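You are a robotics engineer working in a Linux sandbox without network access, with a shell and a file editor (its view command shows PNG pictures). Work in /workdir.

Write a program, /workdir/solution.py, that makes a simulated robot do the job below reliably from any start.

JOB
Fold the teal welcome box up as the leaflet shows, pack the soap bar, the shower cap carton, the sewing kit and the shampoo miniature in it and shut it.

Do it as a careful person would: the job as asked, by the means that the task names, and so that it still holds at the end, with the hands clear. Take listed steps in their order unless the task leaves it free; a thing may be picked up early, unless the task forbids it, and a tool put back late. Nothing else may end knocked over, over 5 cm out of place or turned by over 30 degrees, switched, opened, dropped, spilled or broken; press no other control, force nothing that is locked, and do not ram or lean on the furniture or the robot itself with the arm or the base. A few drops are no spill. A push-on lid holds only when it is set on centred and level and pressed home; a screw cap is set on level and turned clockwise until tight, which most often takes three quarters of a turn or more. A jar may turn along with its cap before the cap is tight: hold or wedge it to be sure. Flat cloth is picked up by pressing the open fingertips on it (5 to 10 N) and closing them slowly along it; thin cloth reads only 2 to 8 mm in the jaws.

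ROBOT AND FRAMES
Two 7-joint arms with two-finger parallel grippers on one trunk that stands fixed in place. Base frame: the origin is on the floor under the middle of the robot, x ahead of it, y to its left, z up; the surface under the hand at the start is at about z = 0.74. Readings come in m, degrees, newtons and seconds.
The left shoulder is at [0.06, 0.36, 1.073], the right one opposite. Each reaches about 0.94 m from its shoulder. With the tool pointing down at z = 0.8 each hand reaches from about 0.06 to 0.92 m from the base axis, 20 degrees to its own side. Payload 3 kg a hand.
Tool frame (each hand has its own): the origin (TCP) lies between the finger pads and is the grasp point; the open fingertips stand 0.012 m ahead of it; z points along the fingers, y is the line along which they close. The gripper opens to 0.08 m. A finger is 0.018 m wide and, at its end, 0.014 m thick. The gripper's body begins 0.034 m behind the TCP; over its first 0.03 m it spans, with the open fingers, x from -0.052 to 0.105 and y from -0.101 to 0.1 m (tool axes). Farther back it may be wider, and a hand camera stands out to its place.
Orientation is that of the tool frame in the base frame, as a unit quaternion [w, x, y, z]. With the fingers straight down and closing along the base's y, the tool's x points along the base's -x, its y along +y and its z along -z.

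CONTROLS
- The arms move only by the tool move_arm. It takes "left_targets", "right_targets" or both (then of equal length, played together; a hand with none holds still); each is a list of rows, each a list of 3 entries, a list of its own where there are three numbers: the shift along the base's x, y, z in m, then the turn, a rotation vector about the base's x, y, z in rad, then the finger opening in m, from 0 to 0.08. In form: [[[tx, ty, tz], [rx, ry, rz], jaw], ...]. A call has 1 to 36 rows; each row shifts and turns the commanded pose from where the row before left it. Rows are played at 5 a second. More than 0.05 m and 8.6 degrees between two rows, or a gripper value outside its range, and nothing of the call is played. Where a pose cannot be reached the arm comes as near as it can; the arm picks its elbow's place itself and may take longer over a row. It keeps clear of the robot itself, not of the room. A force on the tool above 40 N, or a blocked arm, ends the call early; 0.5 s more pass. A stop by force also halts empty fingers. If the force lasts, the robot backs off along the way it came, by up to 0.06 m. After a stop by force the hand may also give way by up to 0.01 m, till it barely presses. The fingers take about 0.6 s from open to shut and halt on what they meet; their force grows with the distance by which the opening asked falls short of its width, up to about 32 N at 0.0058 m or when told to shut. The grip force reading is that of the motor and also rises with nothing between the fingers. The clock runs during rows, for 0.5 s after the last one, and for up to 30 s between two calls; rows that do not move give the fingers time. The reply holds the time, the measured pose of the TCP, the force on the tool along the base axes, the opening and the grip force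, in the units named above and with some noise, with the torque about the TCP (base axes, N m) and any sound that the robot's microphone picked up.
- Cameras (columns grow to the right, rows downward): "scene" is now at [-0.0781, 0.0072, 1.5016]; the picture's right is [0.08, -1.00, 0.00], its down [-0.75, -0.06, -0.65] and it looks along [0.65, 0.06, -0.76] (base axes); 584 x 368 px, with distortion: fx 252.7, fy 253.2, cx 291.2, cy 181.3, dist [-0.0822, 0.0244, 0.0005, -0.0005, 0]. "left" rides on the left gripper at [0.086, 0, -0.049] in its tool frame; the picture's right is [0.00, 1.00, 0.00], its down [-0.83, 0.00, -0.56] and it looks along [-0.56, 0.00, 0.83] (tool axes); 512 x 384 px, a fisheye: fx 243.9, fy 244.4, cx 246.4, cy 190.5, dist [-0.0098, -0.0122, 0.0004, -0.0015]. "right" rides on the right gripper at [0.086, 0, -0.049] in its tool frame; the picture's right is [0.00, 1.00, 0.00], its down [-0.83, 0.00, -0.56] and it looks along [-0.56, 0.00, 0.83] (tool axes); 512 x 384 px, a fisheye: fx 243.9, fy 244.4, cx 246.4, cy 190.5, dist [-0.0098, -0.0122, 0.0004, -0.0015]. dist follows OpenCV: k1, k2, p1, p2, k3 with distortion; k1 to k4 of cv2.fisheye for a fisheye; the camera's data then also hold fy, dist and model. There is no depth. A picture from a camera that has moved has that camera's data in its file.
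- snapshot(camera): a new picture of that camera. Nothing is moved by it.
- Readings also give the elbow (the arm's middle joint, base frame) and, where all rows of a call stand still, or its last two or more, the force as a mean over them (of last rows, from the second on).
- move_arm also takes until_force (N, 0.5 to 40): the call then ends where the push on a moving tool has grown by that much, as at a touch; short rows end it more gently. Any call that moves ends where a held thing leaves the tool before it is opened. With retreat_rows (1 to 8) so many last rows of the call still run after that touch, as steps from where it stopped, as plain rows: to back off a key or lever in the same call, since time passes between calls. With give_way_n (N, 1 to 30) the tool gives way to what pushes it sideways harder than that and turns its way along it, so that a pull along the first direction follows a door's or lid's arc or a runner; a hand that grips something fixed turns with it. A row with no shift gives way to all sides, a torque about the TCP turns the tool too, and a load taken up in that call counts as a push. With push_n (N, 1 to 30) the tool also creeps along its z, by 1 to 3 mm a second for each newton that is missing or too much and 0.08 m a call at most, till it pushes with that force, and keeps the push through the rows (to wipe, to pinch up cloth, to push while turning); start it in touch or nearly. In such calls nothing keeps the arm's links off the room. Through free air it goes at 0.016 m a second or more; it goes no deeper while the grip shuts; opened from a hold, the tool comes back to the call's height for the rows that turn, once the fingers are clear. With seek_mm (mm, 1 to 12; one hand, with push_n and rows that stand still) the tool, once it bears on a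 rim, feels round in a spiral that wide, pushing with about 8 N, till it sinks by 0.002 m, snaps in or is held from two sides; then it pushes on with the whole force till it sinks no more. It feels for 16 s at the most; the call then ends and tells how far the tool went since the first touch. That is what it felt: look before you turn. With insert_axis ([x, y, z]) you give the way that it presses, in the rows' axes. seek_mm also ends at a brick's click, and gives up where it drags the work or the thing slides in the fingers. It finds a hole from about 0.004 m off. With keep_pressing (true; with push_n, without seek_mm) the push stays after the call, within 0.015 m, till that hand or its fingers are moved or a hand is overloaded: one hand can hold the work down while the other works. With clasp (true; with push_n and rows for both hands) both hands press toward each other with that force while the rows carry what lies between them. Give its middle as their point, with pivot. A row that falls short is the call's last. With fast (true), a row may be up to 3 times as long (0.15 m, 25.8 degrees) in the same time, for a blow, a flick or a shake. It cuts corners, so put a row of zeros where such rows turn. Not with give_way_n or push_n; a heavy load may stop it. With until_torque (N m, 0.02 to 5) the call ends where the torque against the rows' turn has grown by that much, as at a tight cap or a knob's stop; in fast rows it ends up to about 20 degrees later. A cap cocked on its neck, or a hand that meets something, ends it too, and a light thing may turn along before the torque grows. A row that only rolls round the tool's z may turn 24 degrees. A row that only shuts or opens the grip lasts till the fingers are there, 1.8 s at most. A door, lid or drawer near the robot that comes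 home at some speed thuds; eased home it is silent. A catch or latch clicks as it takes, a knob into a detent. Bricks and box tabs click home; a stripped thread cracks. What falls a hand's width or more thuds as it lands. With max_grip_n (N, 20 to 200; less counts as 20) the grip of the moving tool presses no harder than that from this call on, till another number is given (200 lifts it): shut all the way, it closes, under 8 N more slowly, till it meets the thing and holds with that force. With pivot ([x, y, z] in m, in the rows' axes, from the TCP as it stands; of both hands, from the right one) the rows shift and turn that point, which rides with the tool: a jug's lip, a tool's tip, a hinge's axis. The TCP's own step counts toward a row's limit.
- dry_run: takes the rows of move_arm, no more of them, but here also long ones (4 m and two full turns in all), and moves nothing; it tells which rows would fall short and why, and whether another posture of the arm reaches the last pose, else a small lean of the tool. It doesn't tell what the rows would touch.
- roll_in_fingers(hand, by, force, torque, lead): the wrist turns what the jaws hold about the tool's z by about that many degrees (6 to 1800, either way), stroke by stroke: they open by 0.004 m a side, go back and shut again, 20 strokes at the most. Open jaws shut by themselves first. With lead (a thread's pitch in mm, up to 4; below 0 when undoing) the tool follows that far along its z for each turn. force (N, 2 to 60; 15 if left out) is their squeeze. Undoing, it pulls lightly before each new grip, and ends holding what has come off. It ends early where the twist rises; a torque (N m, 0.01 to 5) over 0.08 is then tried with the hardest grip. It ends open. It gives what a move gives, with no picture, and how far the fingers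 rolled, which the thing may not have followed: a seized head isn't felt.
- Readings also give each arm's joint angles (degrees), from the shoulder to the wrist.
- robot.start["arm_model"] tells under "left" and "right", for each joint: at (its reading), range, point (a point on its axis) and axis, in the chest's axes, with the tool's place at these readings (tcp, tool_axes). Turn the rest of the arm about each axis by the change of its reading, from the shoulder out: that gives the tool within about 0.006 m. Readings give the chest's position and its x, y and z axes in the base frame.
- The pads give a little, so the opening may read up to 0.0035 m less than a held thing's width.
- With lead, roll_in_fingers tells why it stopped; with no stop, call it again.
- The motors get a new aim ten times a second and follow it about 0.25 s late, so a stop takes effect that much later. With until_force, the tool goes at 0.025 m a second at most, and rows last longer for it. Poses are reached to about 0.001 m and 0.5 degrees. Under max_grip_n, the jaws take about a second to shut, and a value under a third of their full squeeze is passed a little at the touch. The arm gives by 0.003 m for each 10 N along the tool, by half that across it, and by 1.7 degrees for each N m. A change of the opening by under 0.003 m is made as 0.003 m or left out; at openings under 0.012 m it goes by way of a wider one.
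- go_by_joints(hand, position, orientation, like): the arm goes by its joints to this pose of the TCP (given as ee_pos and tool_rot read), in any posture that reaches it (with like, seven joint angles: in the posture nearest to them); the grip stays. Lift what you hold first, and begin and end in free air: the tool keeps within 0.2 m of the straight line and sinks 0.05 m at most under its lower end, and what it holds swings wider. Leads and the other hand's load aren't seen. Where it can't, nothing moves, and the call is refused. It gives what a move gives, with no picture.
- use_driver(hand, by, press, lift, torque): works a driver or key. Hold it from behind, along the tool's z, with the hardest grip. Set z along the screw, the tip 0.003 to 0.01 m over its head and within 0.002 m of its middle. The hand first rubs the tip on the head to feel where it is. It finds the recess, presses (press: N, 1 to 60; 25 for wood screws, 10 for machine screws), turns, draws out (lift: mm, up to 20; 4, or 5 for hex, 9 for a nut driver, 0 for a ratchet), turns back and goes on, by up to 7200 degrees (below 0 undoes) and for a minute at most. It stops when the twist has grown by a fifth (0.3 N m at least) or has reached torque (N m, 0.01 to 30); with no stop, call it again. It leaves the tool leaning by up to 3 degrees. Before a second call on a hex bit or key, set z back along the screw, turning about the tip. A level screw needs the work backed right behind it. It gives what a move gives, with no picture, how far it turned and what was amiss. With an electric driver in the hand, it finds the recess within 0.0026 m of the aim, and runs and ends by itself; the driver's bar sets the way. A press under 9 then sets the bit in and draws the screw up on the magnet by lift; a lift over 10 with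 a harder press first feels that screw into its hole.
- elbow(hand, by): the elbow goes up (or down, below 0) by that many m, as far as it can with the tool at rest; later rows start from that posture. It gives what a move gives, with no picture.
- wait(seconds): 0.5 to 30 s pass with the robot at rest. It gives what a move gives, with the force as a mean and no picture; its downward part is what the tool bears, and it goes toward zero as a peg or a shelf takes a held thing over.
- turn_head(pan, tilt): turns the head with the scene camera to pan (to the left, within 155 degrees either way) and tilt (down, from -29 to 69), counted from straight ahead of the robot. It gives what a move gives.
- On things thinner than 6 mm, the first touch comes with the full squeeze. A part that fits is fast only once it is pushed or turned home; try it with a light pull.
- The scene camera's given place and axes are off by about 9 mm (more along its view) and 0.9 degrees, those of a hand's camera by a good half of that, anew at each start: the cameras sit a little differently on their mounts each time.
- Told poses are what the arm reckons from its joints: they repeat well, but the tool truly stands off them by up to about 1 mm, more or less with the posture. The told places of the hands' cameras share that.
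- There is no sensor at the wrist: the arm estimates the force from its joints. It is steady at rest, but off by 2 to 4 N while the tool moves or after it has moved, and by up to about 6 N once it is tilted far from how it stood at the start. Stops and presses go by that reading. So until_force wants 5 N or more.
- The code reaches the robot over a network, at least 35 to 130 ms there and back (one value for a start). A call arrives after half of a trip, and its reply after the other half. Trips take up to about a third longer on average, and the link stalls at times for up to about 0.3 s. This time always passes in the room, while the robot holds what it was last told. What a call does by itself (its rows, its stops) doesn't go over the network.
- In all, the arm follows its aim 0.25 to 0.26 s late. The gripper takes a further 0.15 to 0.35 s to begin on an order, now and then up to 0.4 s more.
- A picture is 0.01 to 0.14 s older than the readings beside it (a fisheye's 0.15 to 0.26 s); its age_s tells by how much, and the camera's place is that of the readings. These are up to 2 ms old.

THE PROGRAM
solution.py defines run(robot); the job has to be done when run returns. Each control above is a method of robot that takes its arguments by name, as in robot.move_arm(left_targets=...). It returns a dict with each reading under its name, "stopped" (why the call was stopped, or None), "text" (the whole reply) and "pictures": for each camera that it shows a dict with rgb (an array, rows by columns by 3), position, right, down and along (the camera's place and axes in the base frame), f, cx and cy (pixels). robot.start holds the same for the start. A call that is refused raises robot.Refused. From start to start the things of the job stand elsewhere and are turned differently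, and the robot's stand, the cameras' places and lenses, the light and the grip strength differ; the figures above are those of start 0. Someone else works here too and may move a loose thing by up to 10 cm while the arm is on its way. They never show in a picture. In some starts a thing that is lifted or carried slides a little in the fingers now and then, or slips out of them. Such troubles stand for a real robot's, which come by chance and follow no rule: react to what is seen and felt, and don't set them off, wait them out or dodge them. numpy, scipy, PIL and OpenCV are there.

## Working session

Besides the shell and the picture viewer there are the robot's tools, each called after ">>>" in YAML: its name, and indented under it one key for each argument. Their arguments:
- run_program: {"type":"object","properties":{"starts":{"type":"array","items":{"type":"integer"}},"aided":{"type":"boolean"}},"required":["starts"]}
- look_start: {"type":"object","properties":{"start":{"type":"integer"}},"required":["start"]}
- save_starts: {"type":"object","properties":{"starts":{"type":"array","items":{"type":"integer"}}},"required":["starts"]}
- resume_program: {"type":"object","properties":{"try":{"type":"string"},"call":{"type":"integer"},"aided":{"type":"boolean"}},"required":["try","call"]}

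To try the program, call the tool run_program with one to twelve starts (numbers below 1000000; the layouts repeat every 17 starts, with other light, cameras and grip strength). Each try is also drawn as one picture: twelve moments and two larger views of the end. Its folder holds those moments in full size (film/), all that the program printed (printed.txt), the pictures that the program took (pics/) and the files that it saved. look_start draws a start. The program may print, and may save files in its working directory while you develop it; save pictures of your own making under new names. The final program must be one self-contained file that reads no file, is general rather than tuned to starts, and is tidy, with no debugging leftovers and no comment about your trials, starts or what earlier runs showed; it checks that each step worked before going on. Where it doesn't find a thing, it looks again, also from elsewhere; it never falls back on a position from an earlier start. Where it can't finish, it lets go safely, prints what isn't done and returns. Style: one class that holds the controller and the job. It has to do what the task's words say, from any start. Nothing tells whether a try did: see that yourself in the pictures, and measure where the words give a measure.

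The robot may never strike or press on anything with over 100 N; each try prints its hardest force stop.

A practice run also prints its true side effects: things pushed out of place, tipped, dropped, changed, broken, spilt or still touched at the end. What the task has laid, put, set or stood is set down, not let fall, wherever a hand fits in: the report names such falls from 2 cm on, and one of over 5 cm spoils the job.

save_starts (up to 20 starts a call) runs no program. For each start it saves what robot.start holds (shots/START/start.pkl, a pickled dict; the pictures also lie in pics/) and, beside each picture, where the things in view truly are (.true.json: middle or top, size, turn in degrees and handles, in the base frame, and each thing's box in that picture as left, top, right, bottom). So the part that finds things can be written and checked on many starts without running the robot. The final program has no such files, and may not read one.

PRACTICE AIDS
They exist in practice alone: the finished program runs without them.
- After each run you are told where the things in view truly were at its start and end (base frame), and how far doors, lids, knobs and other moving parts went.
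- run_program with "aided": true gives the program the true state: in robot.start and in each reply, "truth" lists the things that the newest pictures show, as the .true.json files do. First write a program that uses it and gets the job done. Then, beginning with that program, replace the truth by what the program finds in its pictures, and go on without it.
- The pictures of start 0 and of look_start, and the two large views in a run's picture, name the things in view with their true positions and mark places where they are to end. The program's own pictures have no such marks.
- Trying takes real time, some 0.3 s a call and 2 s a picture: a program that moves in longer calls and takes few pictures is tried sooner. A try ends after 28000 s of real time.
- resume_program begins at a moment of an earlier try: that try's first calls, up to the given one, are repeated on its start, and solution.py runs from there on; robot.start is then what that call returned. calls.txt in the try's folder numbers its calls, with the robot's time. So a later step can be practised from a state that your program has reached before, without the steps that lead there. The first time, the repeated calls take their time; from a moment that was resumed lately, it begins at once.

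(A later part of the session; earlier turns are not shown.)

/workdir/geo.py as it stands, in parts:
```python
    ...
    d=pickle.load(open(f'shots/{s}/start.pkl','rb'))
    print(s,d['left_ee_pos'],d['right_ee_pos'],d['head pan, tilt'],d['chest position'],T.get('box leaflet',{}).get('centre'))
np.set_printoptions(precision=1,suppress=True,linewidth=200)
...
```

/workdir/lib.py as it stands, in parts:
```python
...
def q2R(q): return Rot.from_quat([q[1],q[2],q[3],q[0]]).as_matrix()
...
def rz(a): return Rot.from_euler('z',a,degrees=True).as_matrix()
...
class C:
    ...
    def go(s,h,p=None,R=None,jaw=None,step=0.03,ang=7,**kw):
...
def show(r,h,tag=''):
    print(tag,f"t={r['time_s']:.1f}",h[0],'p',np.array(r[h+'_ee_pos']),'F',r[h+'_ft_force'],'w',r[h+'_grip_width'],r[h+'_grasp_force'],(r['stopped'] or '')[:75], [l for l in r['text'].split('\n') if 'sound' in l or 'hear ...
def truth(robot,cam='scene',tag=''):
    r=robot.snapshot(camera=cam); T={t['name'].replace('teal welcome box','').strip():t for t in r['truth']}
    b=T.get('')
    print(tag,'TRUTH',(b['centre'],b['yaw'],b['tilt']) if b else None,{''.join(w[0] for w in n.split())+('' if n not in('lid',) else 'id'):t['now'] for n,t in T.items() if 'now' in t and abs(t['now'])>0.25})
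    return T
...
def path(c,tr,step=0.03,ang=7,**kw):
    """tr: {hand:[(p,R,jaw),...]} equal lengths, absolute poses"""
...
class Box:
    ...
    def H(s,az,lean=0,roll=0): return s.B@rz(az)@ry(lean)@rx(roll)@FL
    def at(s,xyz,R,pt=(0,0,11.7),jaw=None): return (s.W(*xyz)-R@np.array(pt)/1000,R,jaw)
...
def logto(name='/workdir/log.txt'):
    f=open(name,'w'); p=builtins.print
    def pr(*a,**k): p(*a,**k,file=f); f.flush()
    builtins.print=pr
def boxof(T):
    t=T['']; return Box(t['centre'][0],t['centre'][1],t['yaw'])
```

```bash
cd /workdir; cut -c1-130 log.txt
```

```text
 t=13.9 l p [ 0.5487 -0.0669  0.7566] F [-8.4, 5.4, 24.8] w 0.06 0.1  
 TRUTH ([0.533, -0.11, 0.741], -110.0, 0) {}
n t=17.3 r p [ 0.4814 -0.2499  0.7523] F [0.2, -0.2, 2.0] w 0.0 29.5  
 t=18.9 r p [ 0.4832 -0.2458  0.7526] F [-3.9, -14.8, 2.6] w 0.0 29.9  
 t=20.4 r p [ 0.486  -0.2367  0.7663] F [0.9, 0.7, 0.1] w 0.0 29.6  
 t=20.4 l p [ 0.5514 -0.0655  0.7567] F [-3.2, 5.6, 23.0] w 0.06 0.3  
 TRUTH ([0.536, -0.108, 0.741], -110.0, 0) {'rs': 0.9}
 TRUTH ([0.536, -0.108, 0.741], -110.0, 0) {'rs': 0.9}
n t=23.7 r p [ 0.4841 -0.248   0.7525] F [-0.1, -0.2, 1.8] w 0.0 29.7  
 t=25.3 r p [ 0.485  -0.2459  0.7521] F [-6.1, -17.3, 4.5] w 0.0 29.9  
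 t=27.9 r p [ 0.4885 -0.2344  0.7663] F [0.0, 0.1, -0.6] w 0.0 29.7  
 t=27.9 l p [ 0.5528 -0.0642  0.7568] F [-1.4, 8.2, 23.4] w 0.06 0.3  
 TRUTH ([0.537, -0.107, 0.741], -110.0, 0) {'rs': 0.8}
 TRUTH ([0.537, -0.107, 0.741], -110.0, 0) {'rs': 0.8}
   STOP stopped in row 20 (right hand): the force on the tool passed its limit at 40 N (
p t=32.9 r p [ 0.4727 -0.2789  0.7548] F [1.5, -0.3, 0.7] w 0.08 0.0 stopped in row 20 (right hand): the force on the tool passed 
 t=34.7 r p [ 0.4769 -0.2731  0.7539] F [-4.6, -6.5, 15.9] w 0.08 0.3  
 t=36.3 r p [ 0.4796 -0.2663  0.7642] F [1.6, 0.4, -0.9] w 0.08 0.0  
 t=36.3 l p [ 0.5528 -0.0645  0.7572] F [-1.6, 0.5, 1.0] w 0.06 0.1  
 TRUTH ([0.538, -0.106, 0.741], -110.0, 0) {}
 TRUTH ([0.538, -0.106, 0.741], -110.0, 0) {}
   STOP stopped in row 12 (right hand): the force on the tool passed its limit at 40 N (
p t=39.6 r p [ 0.4749 -0.2799  0.7552] F [1.4, 0.8, 0.4] w 0.08 0.1 stopped in row 12 (right hand): the force on the tool passed i
 t=41.8 r p [ 0.478  -0.2705  0.7538] F [-5.3, -14.0, 15.4] w 0.08 0.3  
 t=44.5 r p [ 0.4806 -0.2622  0.7636] F [0.8, 0.3, 0.5] w 0.08 0.1  
 t=44.5 l p [ 0.5525 -0.0644  0.7572] F [-1.6, -0.8, 0.1] w 0.06 0.1  
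 TRUTH ([0.539, -0.105, 0.742], -110.0, 0) {}
```

```bash
cd /workdir; cat > solution.py <<'E'
import sys,os,time
sys.path.insert(0,'/workdir')
from lib import *
def run(robot):
    logto()
    c=C(robot); b=Box(0.532,-0.109,-110); c.jaw['right']=0
    show(c.go('left',c.p['left']-[0,0,0.010]),'left')
    def arc(be,inter,dz=0):
        a=np.radians(be); return b.at((96.5+41.2*np.cos(a)+1.5*np.sin(a)-inter,0,1.5+41.2*np.sin(a)+dz),RR,tip,jw)
    def rep(tag):
        r=c.last; R=q2R(r['right_tool_rot']); q=b.B.T@(np.array(r['right_ee_pos'])+R@np.array(tip)/1000-b.o)*1000
        T={t['name']:t for t in robot.snapshot(camera='scene')['truth']}
        a=T['teal welcome box right side']['now']
        print(tag,'tip',q.round(1),'F',(b.B.T@r['right_ft_force']).round(1),'ang',a,'edge z %.1f'%(1.5+41.2*np.sin(np.radians(a))),T['teal welcome box']['centre'])
        return a
    for mode,inter in (('n',4),('p',4)):
        b=boxof(truth(robot))
        if mode=='n': RR=b.H(0,2); tip=(-8.7,0,11.7); jw=0
        else: RR=b.H(0,3)@rz(90); tip=(0,-40,11.7); jw=0.08
        path(c,{'right':[arc(0,-10,50),arc(0,-5,10),arc(0,-5),arc(0,-2)]},step=0.01); rep(mode)
        path(c,{'right':[arc(0,inter)]},step=0.002); rep('push')
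        for be in (1.5,3,4.5,6,7.5,9,12,15,20,25):
            path(c,{'right':[arc(be,inter+be*0.1)]})
            if rep(str(be))<be-8: break
        robot.snapshot(camera='right')
E
```

```text
(no output)
```

>>> resume_program:
  try: "008_start11"
  call: 4
  aided: true

```text
start 11: the program ran to its end; ended at 41 s after 43 calls; force stops 0; side effects: welcome box is still touched; picture: runs/012_start11/film.png
truly, at the start (base frame, m): teal welcome box middle [0.532, -0.109, 0.741], turned -110.0 degrees; soap bar middle [0.65, 0.173, 0.752], turned -166.0 degrees; teal welcome box inside top [0.534, -0.11, 0.743], turned -110.0 degrees; shower cap carton middle [0.557, 0.155, 0.752], turned -175.0 degrees; sewing kit middle [0.634, 0.255, 0.752], turned -173.0 degrees; shampoo miniature middle [0.543, 0.239, 0.752], turned -164.0 degrees; teal welcome box back wall middle [0.607, -0.137, 0.741], turned to -0.0 degrees (shut 90.0, open 0.0); teal welcome box front wall middle [0.457, -0.082, 0.741], turned to -0.0 degrees (shut 90.0, open 0.0); teal welcome box left side middle [0.572, 0.001, 0.741], turned to 0.0 degrees (shut 90.0, open 0.0); teal welcome box wall top middle [0.435, -0.074, 0.741], turned to 0.0 degrees (shut 90.0, open 0.0); teal welcome box right side middle [0.492, -0.22, 0.741], turned to 0.0 degrees (shut 90.0, open 0.0); teal welcome box left back ear middle [0.646, -0.026, 0.741], turned to 0.0 degrees (shut 90.0, open 0.0); teal welcome box right back ear middle [0.567, -0.246, 0.741], turned to 0.0 degrees (shut 90.0, open 0.0); teal welcome box lid middle [0.677, -0.162, 0.741], turned to -0.0 degrees (shut 90.0, open 0.0); teal welcome box inner wall middle [0.413, -0.066, 0.741], turned to 0.0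 degrees (shut 90.0, open 0.0); teal welcome box left front ear middle [0.495, 0.028, 0.741], turned to -0.0 degrees (shut 90.0, open 0.0)
truly, at the end (base frame, m): teal welcome box middle [0.535, -0.11, 0.742], turned -110.0 degrees; soap bar middle [0.65, 0.173, 0.752], turned -166.0 degrees; teal welcome box inside top [0.536, -0.11, 0.743], turned -110.0 degrees; shower cap carton middle [0.557, 0.155, 0.752], turned -175.0 degrees; sewing kit middle [0.634, 0.255, 0.752], turned -173.0 degrees; shampoo miniature middle [0.543, 0.239, 0.752], turned -164.0 degrees; teal welcome box right side middle [0.495, -0.22, 0.742], turned to 0.0 degrees (shut 90.0, open 0.0); teal welcome box left side middle [0.574, 0.001, 0.742], turned to 0.0 degrees (shut 90.0, open 0.0); teal welcome box right front ear middle [0.418, -0.192, 0.742], turned to 0.0 degrees (shut 90.0, open 0.0); teal welcome box right back ear middle [0.569, -0.246, 0.742], turned to 0.0 degrees (shut 90.0, open 0.0); teal welcome box back wall middle [0.61, -0.137, 0.741], turned to -0.0 degrees (shut 90.0, open 0.0); teal welcome box front wall middle [0.46, -0.082, 0.742], turned to 0.0 degrees (shut 90.0, open 0.0); teal welcome box left back ear middle [0.649, -0.026, 0.742], turned to 0.0 degrees (shut 90.0, open 0.0); teal welcome box left front ear middle [0.498, 0.028, 0.742], turned to 0.0 degrees (shut 90.0, open 0.0); teal welcome box wall top middle [0.437, -0.074, 0.742], turned to -0.0 degrees (shut 90.0, open 0.0); teal welcome box inner wall middle [0.415, -0.066, 0.742], turned to -0.0 degrees (shut 90.0, open 0.0)
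truly, parts that move: teal welcome box back wall turns from 90 (shut) to 0 (open) degrees: -0 at the start, -0 to -0 on the way, -0 at the end; teal welcome box front wall turns from 90 (shut) to 0 (open) degrees: -0 at the start, -0 to -0 on the way, 0 at the end; teal welcome box left side turns from 90 (shut) to 0 (open) degrees: 0 at the start, 0 to 0 on the way, 0 at the end; teal welcome box wall top turns from 90 (shut) to 0 (open) degrees: 0 at the start, 0 to 0 on the way, -0 at the end; teal welcome box right side turns from 90 (shut) to 0 (open) degrees: 0 at the start, 0 to 13.9 on the way, 0 at the end; teal welcome box left back ear turns from 90 (shut) to 0 (open) degrees: 0 at the start, 0 to 0 on the way, 0 at the end; teal welcome box right back ear turns from 90 (shut) to 0 (open) degrees: 0 at the start, 0 to 0 on the way, 0 at the end; teal welcome box lid turns from 90 (shut) to 0 (open) degrees: -0 at the start, -0 to -0 on the way, -0 at the end
```

```bash
cd /workdir; cut -c1-130 log.txt
```

```text
 t=13.9 l p [ 0.5484 -0.0666  0.7566] F [-7.4, 4.4, 20.8] w 0.06 0.1  
 TRUTH ([0.533, -0.11, 0.741], -110.0, 0) {}
n tip [140.6  -0.8   1.4] F [0.6 0.1 1.5] ang 0.0 edge z 1.5 [0.533, -0.11, 0.741]
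push tip [137.7  -0.5   1.7] F [7.8 0.3 1.4] ang -0.0 edge z 1.5 [0.534, -0.11, 0.741]
1.5 tip [137.4  -0.4   2.3] F [7.7 2.  0.6] ang 0.8 edge z 2.1 [0.534, -0.11, 0.741]
3 tip [137.3  -0.3   2.8] F [7.8 2.4 0.2] ang 1.6 edge z 2.7 [0.534, -0.11, 0.741]
4.5 tip [137.3  -0.3   3.9] F [8.6 1.8 0.6] ang 3.0 edge z 3.7 [0.534, -0.11, 0.741]
6 tip [132.8  -1.    6.1] F [1.4 0.8 1. ] ang 1.2 edge z 2.4 [0.534, -0.11, 0.741]
7.5 tip [132.8  -0.3   7.2] F [0.5 0.4 0.5] ang 1.2 edge z 2.4 [0.534, -0.11, 0.741]
9 tip [133.   -1.    8.6] F [-0.3  0.1  0.1] ang 1.2 edge z 2.4 [0.534, -0.11, 0.741]
12 tip [132.8  -1.   10.3] F [-0.5  0.9 -0.5] ang 1.2 edge z 2.4 [0.534, -0.11, 0.741]
 TRUTH ([0.534, -0.11, 0.741], -110.0, 0) {'rs': 1.2}
p tip [140.7  -1.4   1.8] F [0.2 0.6 0.7] ang 1.2 edge z 2.4 [0.534, -0.11, 0.741]
push tip [137.2  -0.8   1.6] F [8.  1.4 1.9] ang -0.0 edge z 1.5 [0.534, -0.11, 0.741]
1.5 tip [137.3  -0.9   2.1] F [7.2 1.1 0.3] ang 0.9 edge z 2.1 [0.535, -0.11, 0.741]
3 tip [137.   -0.7   3.5] F [ 7.7  0.9 -0.3] ang 2.8 edge z 3.5 [0.535, -0.11, 0.741]
4.5 tip [137.   -0.8   4.6] F [ 7.9  1.  -1.1] ang 4.6 edge z 4.8 [0.535, -0.11, 0.741]
6 tip [136.9  -0.8   4.8] F [ 8.1  0.9 -1.4] ang 4.9 edge z 5.0 [0.535, -0.11, 0.741]
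7.5 tip [136.5  -0.6   6.8] F [ 9.7  1.4 -2. ] ang 7.6 edge z 6.9 [0.535, -0.11, 0.741]
9 tip [136.3  -0.6   8.1] F [ 9.9  1.9 -2.1] ang 9.4 edge z 8.2 [0.535, -0.11, 0.741]
12 tip [136.   -0.7   9.9] F [ 9.3  2.8 -1.3] ang 11.7 edge z 9.9 [0.535, -0.11, 0.741]
15 tip [135.5  -1.   11.6] F [ 9.4  2.3 -2.9] ang 0.0 edge z 1.5 [0.535, -0.109, 0.742]
```

```bash
cd /workdir; cat > solution.py <<'E'
import sys,os,time
sys.path.insert(0,'/workdir')
from lib import *
def run(robot):
    logto()
    c=C(robot); b=Box(0.532,-0.109,-110); c.jaw['right']=0
    show(c.go('left',c.p['left']-[0,0,0.014]),'left')
    def arc(be,inter,dz=0):
        a=np.radians(be); return b.at((96.5+41.2*np.cos(a)+1.5*np.sin(a)-inter,0,1.0+41.2*np.sin(a)+dz),RR,tip,jw)
    def rep(tag):
        r=c.last; R=q2R(r['right_tool_rot']); q=b.B.T@(np.array(r['right_ee_pos'])+R@np.array(tip)/1000-b.o)*1000
        T={t['name']:t for t in robot.snapshot(camera='scene')['truth']}
        a=T['teal welcome box right side']['now']; F=b.B.T@r['right_ft_force']; t=np.radians(a)
        print(tag,'tip',q.round(1),'F',F.round(1),'T %.1f R %.1f'%(F[0]*np.sin(t)-F[2]*np.cos(t),F[0]*np.cos(t)+F[2]*np.sin(t)),'ang',a,'edge z %.1f'%(1.5+41.2*np.sin(np.radians(a))),T['teal welcome box']['centre'],r['right_grip_width'])
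        return a
    inter=8
    b=boxof(truth(robot))
    RR=b.H(0,3)@rz(90); tip=(0,-40,11.7); jw=0.08
    path(c,{'right':[arc(0,-10,50),arc(0,-5,10),arc(0,-5),arc(0,-2)]},step=0.01); rep('')
    path(c,{'right':[arc(0,inter-3)]},step=0.002); rep('push')
    last=0
    for be in (10,20,30,40,50,60):
        path(c,{'right':[arc(x,inter+x*0.1) for x in np.linspace(last,be,4)[1:]]}); last=be
        if rep(str(be))<be-12: break
    path(c,{'right':[arc(be,-20)]}); rep('rel')
    robot.snapshot(camera='right')
E
```

```text
(no output)
```

>>> resume_program:
  try: "008_start11"
  call: 4
  aided: true

```text
start 11: the program ran to its end; ended at 30 s after 21 calls; force stops 0; side effects: welcome box is still touched; picture: runs/013_start11/film.png
truly, at the start (base frame, m): teal welcome box middle [0.532, -0.109, 0.741], turned -110.0 degrees; soap bar middle [0.65, 0.173, 0.752], turned -166.0 degrees; teal welcome box inside top [0.534, -0.11, 0.743], turned -110.0 degrees; shower cap carton middle [0.557, 0.155, 0.752], turned -175.0 degrees; sewing kit middle [0.634, 0.255, 0.752], turned -173.0 degrees; shampoo miniature middle [0.543, 0.239, 0.752], turned -164.0 degrees; teal welcome box back wall middle [0.607, -0.137, 0.741], turned to -0.0 degrees (shut 90.0, open 0.0); teal welcome box front wall middle [0.457, -0.082, 0.741], turned to -0.0 degrees (shut 90.0, open 0.0); teal welcome box left side middle [0.572, 0.001, 0.741], turned to 0.0 degrees (shut 90.0, open 0.0); teal welcome box wall top middle [0.435, -0.074, 0.741], turned to 0.0 degrees (shut 90.0, open 0.0); teal welcome box right side middle [0.492, -0.22, 0.741], turned to 0.0 degrees (shut 90.0, open 0.0); teal welcome box left back ear middle [0.646, -0.026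, 0.741], turned to 0.0 degrees (shut 90.0, open 0.0); teal welcome box right back ear middle [0.567, -0.246, 0.741], turned to 0.0 degrees (shut 90.0, open 0.0); teal welcome box lid middle [0.677, -0.162, 0.741], turned to -0.0 degrees (shut 90.0, open 0.0); teal welcome box inner wall middle [0.413, -0.066, 0.741], turned to 0.0 degrees (shut 90.0, open 0.0); teal welcome box left front ear middle [0.495, 0.028, 0.741], turned to -0.0 degrees (shut 90.0, open 0.0)
truly, at the end (base frame, m): teal welcome box middle [0.538, -0.107, 0.741], turned -110.0 degrees; soap bar middle [0.65, 0.173, 0.752], turned -166.0 degrees; teal welcome box inside top [0.54, -0.107, 0.743], turned -110.0 degrees; shower cap carton middle [0.557, 0.155, 0.752], turned -175.0 degrees; sewing kit middle [0.634, 0.255, 0.752], turned -173.0 degrees; shampoo miniature middle [0.543, 0.239, 0.752], turned -164.0 degrees; teal welcome box right side middle [0.498, -0.215, 0.749], turned to 22.4 degrees (shut 90.0, open 0.0); teal welcome box left side middle [0.579, 0.003, 0.742], turned to 0.0 degrees (shut 90.0, open 0.0); teal welcome box right front ear middle [0.422, -0.187, 0.749], turned to 0.0 degrees (shut 90.0, open 0.0); teal welcome box back wall middle [0.613, -0.134, 0.742], turned to 0.0 degrees (shut 90.0, open 0.0); teal welcome box right back ear middle [0.572, -0.242, 0.749], turned to 0.0 degrees (shut 90.0, open 0.0); teal welcome box front wall middle [0.463, -0.079, 0.742], turned to 0.0 degrees (shut 90.0, open 0.0); teal welcome box left back ear middle [0.653, -0.024, 0.742], turned to 0.0 degrees (shut 90.0, open 0.0); teal welcome box left front ear middle [0.502, 0.031, 0.742], turned to 0.0 degrees (shut 90.0, open 0.0); teal welcome box wall top middle [0.441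, -0.071, 0.742], turned to -0.0 degrees (shut 90.0, open 0.0); teal welcome box inner wall middle [0.419, -0.063, 0.742], turned to -0.0 degrees (shut 90.0, open 0.0)
truly, parts that move: teal welcome box back wall turns from 90 (shut) to 0 (open) degrees: -0 at the start, -0 to -0 on the way, 0 at the end; teal welcome box front wall turns from 90 (shut) to 0 (open) degrees: -0 at the start, -0 to -0 on the way, 0 at the end; teal welcome box left side turns from 90 (shut) to 0 (open) degrees: 0 at the start, 0 to 0 on the way, 0 at the end; teal welcome box wall top turns from 90 (shut) to 0 (open) degrees: 0 at the start, 0 to 0 on the way, -0 at the end; teal welcome box right side turns from 90 (shut) to 0 (open) degrees: 0 at the start, 0 to 51.6 on the way, 22.4 at the end; teal welcome box left back ear turns from 90 (shut) to 0 (open) degrees: 0 at the start, 0 to 0 on the way, 0 at the end; teal welcome box right back ear turns from 90 (shut) to 0 (open) degrees: 0 at the start, 0 to 0 on the way, 0 at the end; teal welcome box lid turns from 90 (shut) to 0 (open) degrees: -0 at the start, -0 to -0 on the way, -0 at the end
```

```bash
cd /workdir; cut -c1-130 log.txt
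```

```text
 t=13.9 l p [ 0.5488 -0.067   0.7565] F [-9.7, 6.2, 28.8] w 0.06 0.2  
 TRUTH ([0.533, -0.11, 0.741], -110.0, 0) {}
 tip [140.5  -1.2   0.9] F [ 1.1 -0.9  3.2] T -3.2 R 1.1 ang 0.0 edge z 1.5 [0.534, -0.111, 0.741] 0.08
push tip [137.7  -1.4   1.1] F [10.9 -0.2  2.7] T -2.7 R 10.9 ang -0.0 edge z 1.5 [0.534, -0.111, 0.741] 0.08
10 tip [135.   -0.5   7.3] F [15.8  1.8 -0.4] T 2.8 R 15.6 ang 8.6 edge z 7.7 [0.536, -0.109, 0.741] 0.08
20 tip [133.2  -0.5  14.3] F [14.   1.   0.3] T 4.3 R 13.3 ang 19.1 edge z 15.0 [0.536, -0.109, 0.741] 0.08
30 tip [129.3  -0.5  22.6] F [15.6 -0.2  4.7] T 4.4 R 15.7 ang 32.3 edge z 23.5 [0.536, -0.109, 0.741] 0.08
40 tip [124.9  -0.5  28.6] F [17.4  2.6  6.8] T 6.7 R 17.4 ang 42.4 edge z 29.3 [0.536, -0.109, 0.741] 0.08
50 tip [120.2  -0.3  31.7] F [20.6  3.   3.1] T 13.0 R 16.3 ang 47.1 edge z 31.7 [0.537, -0.107, 0.741] 0.08
60 tip [115.5  -0.5  34.3] F [24.7  3.8 -2. ] T 20.6 R 13.8 ang 51.6 edge z 33.8 [0.538, -0.106, 0.741] 0.08
rel tip [139.2  -1.3  36.3] F [-1.5  0.1  0.1] T -0.7 R -1.4 ang 22.4 edge z 17.2 [0.538, -0.107, 0.741] 0.08
```

```bash
cd /workdir; tail -5 runs/013_start11/calls.txt; cat > solution.py <<'E'
import sys,os,time
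sys.path.insert(0,'/workdir')
from lib import *
def run(robot):
    logto()
    c=C(robot); c.jaw['right']=0.08
    def rep(tag):
        r=c.last; R=q2R(r['right_tool_rot']); q=b.B.T@(np.array(r['right_ee_pos'])+R@np.array(tip)/1000-b.o)*1000
        T={t['name']:t for t in robot.snapshot(camera='scene')['truth']}
        a=T['teal welcome box right side']['now']; F=b.B.T@r['right_ft_force']; t=np.radians(a)
        print(tag,'tip',q.round(1),'F',F.round(1),'ang',a,T['teal welcome box']['centre'],T['teal welcome box']['tilt'],r['left_ft_force'])
        return a
    b=boxof(truth(robot))
    RR=b.H(0,10); tip=(-8.7,0,11.7)
    def arc(be,inter,dz=0):
        a=np.radians(be); return b.at((96.5+41.2*np.cos(a)+1.5*np.sin(a)-inter,0,1.0+41.2*np.sin(a)+dz),RR,tip,0)
    c.go('right',c.p['right']+b.B@[0.02,0,0.03])
    path(c,{'right':[arc(22,-20,30),arc(22,-10,-10),arc(22,-2,-10)]},step=0.01); rep('')
    path(c,{'right':[arc(x,1,-10) for x in (22,30,40,50,60)]}); rep('60')
    for be in (75,90,105,120,135,145):
        z=26 if be<130 else 18
        x=96.5+(z-1.5)/np.tan(np.radians(be))+1.5/np.sin(np.radians(be)) if be>=90 else 96.5+41.2*np.cos(np.radians(be))+3
        path(c,{'right':[b.at((x-1,0,z),RR,tip)]},step=0.006); rep(str(be))
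        if be==120: robot.wait(seconds=10)
        path(c,{'right':[b.at((135,0,22),RR,tip)]},step=0.01); rep('   rel')
    robot.wait(seconds=20); rep('later')
E
```

```text
21 28.8 s move_arm
22 28.9 s snapshot
23 30.0 s move_arm
24 30.1 s snapshot
25 30.2 s snapshot
```

>>> resume_program:
  try: "013_start11"
  call: 23
  aided: true

```text
start 11: the program ran to its end; ended at 94 s after 33 calls; force stops 0; side effects: welcome box is still touched; picture: runs/014_start11/film.png
truly, at the start (base frame, m): teal welcome box middle [0.532, -0.109, 0.741], turned -110.0 degrees; soap bar middle [0.65, 0.173, 0.752], turned -166.0 degrees; teal welcome box inside top [0.534, -0.11, 0.743], turned -110.0 degrees; shower cap carton middle [0.557, 0.155, 0.752], turned -175.0 degrees; sewing kit middle [0.634, 0.255, 0.752], turned -173.0 degrees; shampoo miniature middle [0.543, 0.239, 0.752], turned -164.0 degrees; teal welcome box back wall middle [0.607, -0.137, 0.741], turned to -0.0 degrees (shut 90.0, open 0.0); teal welcome box front wall middle [0.457, -0.082, 0.741], turned to -0.0 degrees (shut 90.0, open 0.0); teal welcome box left side middle [0.572, 0.001, 0.741], turned to 0.0 degrees (shut 90.0, open 0.0); teal welcome box wall top middle [0.435, -0.074, 0.741], turned to 0.0 degrees (shut 90.0, open 0.0); teal welcome box right side middle [0.492, -0.22, 0.741], turned to 0.0 degrees (shut 90.0, open 0.0); teal welcome box left back ear middle [0.646, -0.026, 0.741], turned to 0.0 degrees (shut 90.0, open 0.0); teal welcome box right back ear middle [0.567, -0.246, 0.741], turned to 0.0 degrees (shut 90.0, open 0.0); teal welcome box lid middle [0.677, -0.162, 0.741], turned to -0.0 degrees (shut 90.0, open 0.0); teal welcome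 box inner wall middle [0.413, -0.066, 0.741], turned to 0.0 degrees (shut 90.0, open 0.0); teal welcome box left front ear middle [0.495, 0.028, 0.741], turned to -0.0 degrees (shut 90.0, open 0.0)
truly, at the end (base frame, m): teal welcome box middle [0.538, -0.109, 0.741], turned -110.0 degrees; soap bar middle [0.65, 0.173, 0.752], turned -166.0 degrees; teal welcome box inside top [0.539, -0.109, 0.743], turned -110.0 degrees; shower cap carton middle [0.557, 0.155, 0.752], turned -175.0 degrees; sewing kit middle [0.634, 0.255, 0.752], turned -173.0 degrees; shampoo miniature middle [0.543, 0.239, 0.752], turned -164.0 degrees; teal welcome box right side middle [0.503, -0.203, 0.762], turned to 78.5 degrees (shut 90.0, open 0.0); teal welcome box left side middle [0.578, 0.001, 0.742], turned to 0.0 degrees (shut 90.0, open 0.0); teal welcome box right back ear middle [0.577, -0.231, 0.761], turned to -1.3 degrees (shut 90.0, open 0.0); teal welcome box right front ear middle [0.426, -0.175, 0.761], turned to -1.3 degrees (shut 90.0, open 0.0); teal welcome box back wall middle [0.612, -0.136, 0.742], turned to 0.0 degrees (shut 90.0, open 0.0); teal welcome box front wall middle [0.463, -0.081, 0.742], turned to 0.0 degrees (shut 90.0, open 0.0); teal welcome box left back ear middle [0.652, -0.027, 0.742], turned to 0.0 degrees (shut 90.0, open 0.0); teal welcome box left front ear middle [0.502, 0.029, 0.742], turned to 0.0 degrees (shut 90.0, open 0.0); teal welcome box wall top middle [0.44, -0.073, 0.742], turned to -0.0 degrees (shut 90.0, open 0.0); teal welcome box inner wall middle [0.418, -0.064, 0.742], turned to -0.0 degrees (shut 90.0, open 0.0)
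truly, parts that move: teal welcome box back wall turns from 90 (shut) to 0 (open) degrees: -0 at the start, -0 to -0 on the way, 0 at the end; teal welcome box front wall turns from 90 (shut) to 0 (open) degrees: -0 at the start, -0 to -0 on the way, 0 at the end; teal welcome box left side turns from 90 (shut) to 0 (open) degrees: 0 at the start, 0 to 0 on the way, 0 at the end; teal welcome box wall top turns from 90 (shut) to 0 (open) degrees: 0 at the start, 0 to 0 on the way, -0 at the end; teal welcome box right side turns from 90 (shut) to 0 (open) degrees: 0 at the start, 0 to 141.2 on the way, 78.5 at the end; teal welcome box left back ear turns from 90 (shut) to 0 (open) degrees: 0 at the start, 0 to 0 on the way, 0 at the end; teal welcome box right back ear turns from 90 (shut) to 0 (open) degrees: 0 at the start, -12.6 to 0 on the way, -1.3 at the end; teal welcome box lid turns from 90 (shut) to 0 (open) degrees: -0 at the start, -0 to -0 on the way, -0 at the end
```

```bash
cd /workdir; cut -c1-130 log.txt
```

```text
 TRUTH ([0.538, -0.107, 0.741], -110.0, 0) {'rs': 22.4}
 tip [136.8   0.9   6.9] F [0.4 1.2 1.2] ang 22.4 [0.538, -0.107, 0.741] 0 [1.4, 7.3, 26.6]
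60 tip [118.3   0.5  27.3] F [4.7 1.4 0.6] ang 58.4 [0.538, -0.107, 0.741] 0 [1.4, 7.3, 26.8]
75 tip [109.6   0.6  27.5] F [5.3 0.2 4. ] ang 72.1 [0.538, -0.107, 0.741] 0 [1.5, 7.0, 26.6]
   rel tip [133.7   0.5  23. ] F [-0.4  0.8  1. ] ang 34.0 [0.538, -0.107, 0.741] 0 [1.3, 7.8, 27.3]
90 tip [97.6  0.8 26.8] F [5.3 1.2 1.1] ang 92.5 [0.538, -0.107, 0.741] 0 [1.7, 6.9, 26.3]
   rel tip [134.2   1.1  23. ] F [-1.1  0.6  0.5] ang 45.2 [0.538, -0.107, 0.741] 0 [1.7, 6.8, 26.4]
105 tip [90.7  2.  27.9] F [4.6 0.4 2.3] ang 107.9 [0.538, -0.107, 0.741] 0 [1.4, 6.7, 26.8]
   rel tip [133.9   1.   23.1] F [-1.4  0.1  0.2] ang 53.4 [0.538, -0.108, 0.741] 0 [1.5, 7.1, 26.9]
120 tip [83.2  2.  26.9] F [3.1 1.8 2.2] ang 123.0 [0.538, -0.108, 0.741] 0 [1.6, 5.8, 26.5]
   rel tip [134.1   1.4  22.5] F [-0.7  0.2  1.4] ang 72.9 [0.538, -0.108, 0.741] 0 [2.2, 5.3, 26.0]
135 tip [83.7  1.  18.3] F [8.4 1.2 1.5] ang 135.0 [0.538, -0.108, 0.741] 0 [2.0, 5.4, 26.4]
   rel tip [134.5   0.5  22.3] F [-1.9  0.8  0.7] ang 75.4 [0.538, -0.108, 0.741] 0 [1.9, 5.1, 26.3]
145 tip [79.4  1.2 18.5] F [19.3 -0.1  5.6] ang 141.2 [0.538, -0.108, 0.741] 0 [2.2, 5.6, 25.9]
   rel tip [133.2  -0.3  23. ] F [-0.7  0.8  0.5] ang 78.5 [0.538, -0.108, 0.741] 0 [2.5, 5.4, 25.5]
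later tip [133.2  -0.3  23. ] F [-0.7  0.8  0.5] ang 78.5 [0.538, -0.109, 0.741] 0 [2.5, 5.4, 25.5]
```

```bash
cd /workdir; sed -n '24,45p' runs/014_start11/calls.txt | tr '\n' ';'; cat > solution.py <<'E'
import sys,os,time
sys.path.insert(0,'/workdir')
from lib import *
def run(robot):
    logto()
    c=C(robot); c.jaw['right']=0.0
    def rep(tag):
        r=c.last; R=q2R(r['right_tool_rot']); q=b.B.T@(np.array(r['right_ee_pos'])+R@np.array(tip)/1000-b.o)*1000
        T={t['name']:t for t in robot.snapshot(camera='scene')['truth']}
        a=T['teal welcome box right side']['now']; F=b.B.T@r['right_ft_force']; t=np.radians(a)
        print(tag,'t',r['time_s'],'tip',q.round(1),'F',F.round(1),'ang',a)
        return a
    b=boxof(truth(robot))
    RR=b.H(0,10); tip=(-8.7,0,11.7)
    for be,w in ((110,0),(110,0),(110,5),(110,10),(110,20),(110,30),(110,60),(110,120),(125,0),(125,30),(90,30)):
        z=26
        x=96.5+(z-1.5)/np.tan(np.radians(be))+1.5/np.sin(np.radians(be))
        path(c,{'right':[b.at((x,0,z),RR,tip)]},step=0.012); rep(str((be,w)))
        while w>0: robot.wait(seconds=min(w,30)); w-=30
        path(c,{'right':[b.at((135,0,26),RR,tip)]},step=0.02); rep('   rel')
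    for i in range(3): c.last=robot.wait(seconds=30); rep('later')
E
```

```text
24 30.1 s snapshot;25 31.3 s move_arm;26 35.7 s move_arm;27 35.9 s snapshot;28 37.5 s move_arm;29 37.6 s snapshot;30 38.7 s move_arm;31 38.8 s snapshot;32 40.0 s move_arm;33 40.2 s snapshot;34 42.2 s move_arm;35 42.3 s snapshot;36 43.9 s move_arm;37 44.1 s snapshot;38 46.3 s move_arm;39 46.4 s snapshot;40 48.1 s move_arm;41 48.2 s snapshot;42 50.7 s move_arm;43 50.8 s snapshot;44 61.4 s wait;45 63.3 s move_arm;
```

>>> resume_program:
  try: "014_start11"
  call: 34
  aided: true

```text
start 11: the program ran to its end; ended at 480 s after 63 calls; force stops 0; side effects: welcome box is still touched; picture: runs/015_start11/film.png
truly, at the start (base frame, m): teal welcome box middle [0.532, -0.109, 0.741], turned -110.0 degrees; soap bar middle [0.65, 0.173, 0.752], turned -166.0 degrees; teal welcome box inside top [0.534, -0.11, 0.743], turned -110.0 degrees; shower cap carton middle [0.557, 0.155, 0.752], turned -175.0 degrees; sewing kit middle [0.634, 0.255, 0.752], turned -173.0 degrees; shampoo miniature middle [0.543, 0.239, 0.752], turned -164.0 degrees; teal welcome box back wall middle [0.607, -0.137, 0.741], turned to -0.0 degrees (shut 90.0, open 0.0); teal welcome box front wall middle [0.457, -0.082, 0.741], turned to -0.0 degrees (shut 90.0, open 0.0); teal welcome box left side middle [0.572, 0.001, 0.741], turned to 0.0 degrees (shut 90.0, open 0.0); teal welcome box wall top middle [0.435, -0.074, 0.741], turned to 0.0 degrees (shut 90.0, open 0.0); teal welcome box right side middle [0.492, -0.22, 0.741], turned to 0.0 degrees (shut 90.0, open 0.0); teal welcome box left back ear middle [0.646, -0.026, 0.741], turned to 0.0 degrees (shut 90.0,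 open 0.0); teal welcome box right back ear middle [0.567, -0.246, 0.741], turned to 0.0 degrees (shut 90.0, open 0.0); teal welcome box lid middle [0.677, -0.162, 0.741], turned to -0.0 degrees (shut 90.0, open 0.0); teal welcome box inner wall middle [0.413, -0.066, 0.741], turned to 0.0 degrees (shut 90.0, open 0.0); teal welcome box left front ear middle [0.495, 0.028, 0.741], turned to -0.0 degrees (shut 90.0, open 0.0)
truly, at the end (base frame, m): teal welcome box middle [0.537, -0.111, 0.741], turned -110.0 degrees; soap bar middle [0.65, 0.173, 0.752], turned -166.0 degrees; teal welcome box inside top [0.538, -0.111, 0.743], turned -110.0 degrees; shower cap carton middle [0.557, 0.155, 0.752], turned -175.0 degrees; sewing kit middle [0.634, 0.255, 0.752], turned -173.0 degrees; shampoo miniature middle [0.543, 0.239, 0.752], turned -164.0 degrees; teal welcome box right side middle [0.501, -0.205, 0.762], turned to 77.9 degrees (shut 90.0, open 0.0); teal welcome box left side middle [0.577, -0.001, 0.742], turned to 0.0 degrees (shut 90.0, open 0.0); teal welcome box right back ear middle [0.575, -0.233, 0.761], turned to 0.0 degrees (shut 90.0, open 0.0); teal welcome box back wall middle [0.611, -0.138, 0.741], turned to 0.0 degrees (shut 90.0, open 0.0); teal welcome box right front ear middle [0.425, -0.177, 0.761], turned to 0.0 degrees (shut 90.0, open 0.0); teal welcome box front wall middle [0.462, -0.083, 0.742], turned to 0.0 degrees (shut 90.0, open 0.0); teal welcome box left back ear middle [0.651, -0.029, 0.742], turned to 0.0 degrees (shut 90.0, open 0.0); teal welcome box left front ear middle [0.501, 0.027, 0.742], turned to -0.0 degrees (shut 90.0, open 0.0); teal welcome box wall top middle [0.439, -0.074, 0.742], turned to -0.0 degrees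 (shut 90.0, open 0.0); teal welcome box inner wall middle [0.417, -0.066, 0.742], turned to -0.0 degrees (shut 90.0, open 0.0)
truly, parts that move: teal welcome box back wall turns from 90 (shut) to 0 (open) degrees: -0 at the start, -0 to -0 on the way, 0 at the end; teal welcome box front wall turns from 90 (shut) to 0 (open) degrees: -0 at the start, -0 to -0 on the way, 0 at the end; teal welcome box left side turns from 90 (shut) to 0 (open) degrees: 0 at the start, 0 to 0 on the way, 0 at the end; teal welcome box wall top turns from 90 (shut) to 0 (open) degrees: 0 at the start, 0 to 0 on the way, -0 at the end; teal welcome box right side turns from 90 (shut) to 0 (open) degrees: 0 at the start, 0 to 131.2 on the way, 77.9 at the end; teal welcome box left back ear turns from 90 (shut) to 0 (open) degrees: 0 at the start, 0 to 0 on the way, 0 at the end; teal welcome box right back ear turns from 90 (shut) to 0 (open) degrees: 0 at the start, 0 to 0 on the way, 0 at the end; teal welcome box lid turns from 90 (shut) to 0 (open) degrees: -0 at the start, -0 to -0 on the way, -0 at the end
```

```bash
cd /workdir; cut -c1-130 log.txt
```

```text
 TRUTH ([0.538, -0.107, 0.741], -110.0, 0) {'rs': 92.5}
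(110, 0) t 43.2 tip [88.6  1.  27.1] F [ 3.7 -0.2  2. ] ang 112.4
   rel t 44.7 tip [133.7   0.2  26.2] F [-0.1 -0.4  0.1] ang 55.6
(110, 0) t 46.3 tip [88.   0.6 26.4] F [4.3 0.4 3.1] ang 114.5
   rel t 47.8 tip [133.    0.6  26.8] F [-0.4  0.8  2. ] ang 58.5
(110, 5) t 49.3 tip [88.8  0.5 26.4] F [3.  1.3 1.2] ang 112.9
   rel t 56.5 tip [133.8  -0.2  26. ] F [-0.5  1.9  0.3] ang 65.1
(110, 10) t 58.0 tip [88.5  0.5 27. ] F [4.6 0.8 2.4] ang 113.5
   rel t 70.0 tip [133.7   0.1  26. ] F [-1.4  0.4  0.8] ang 66.6
(110, 20) t 71.6 tip [88.3  0.1 26.8] F [4.3 0.6 1.7] ang 114.4
   rel t 93.6 tip [133.2   0.1  26. ] F [-0.5  0.4  0.4] ang 67.6
(110, 30) t 95.2 tip [88.4  0.7 26.9] F [2.7 0.9 1.1] ang 115.3
   rel t 127.2 tip [134.2   0.7  26.7] F [-1.5  1.5  0.9] ang 68.2
(110, 60) t 128.8 tip [88.1  0.6 26.5] F [2.7 0.8 1.7] ang 116.7
   rel t 191.4 tip [133.8  -0.2  26.4] F [-1.5 -0.   0.4] ang 68.9
(110, 120) t 193.0 tip [88.1  0.5 26.9] F [4.3 1.  1.1] ang 117.3
   rel t 316.9 tip [133.7  -0.   26.5] F [-1.5  0.2  0.5] ang 69.3
(125, 0) t 318.7 tip [81.1  0.4 25.8] F [3.7 1.6 1.6] ang 131.1
   rel t 320.0 tip [132.8   0.   26.3] F [-1.1  1.4  0.3] ang 71.9
(125, 30) t 321.8 tip [81.1  0.6 25.7] F [ 3.9 -0.2  2.1] ang 131.2
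   rel t 353.8 tip [133.9   0.8  25.8] F [-1.8  0.4  1.7] ang 78.0
(90, 30) t 355.4 tip [97.1  1.2 25.9] F [1.6 0.3 1.1] ang 100.0
   rel t 387.2 tip [133.7   0.7  26.1] F [-1.1  0.1 -0.3] ang 78.0
later t 418.0 tip [134.1   1.   26.2] F [-1.1  0.  -0.2] ang 78.0
later t 448.7 tip [134.1   1.   26.2] F [-1.  -0.1 -0.2] ang 77.9
later t 479.5 tip [134.1   1.   26.2] F [-0.9 -0.1 -0.3] ang 77.9
```

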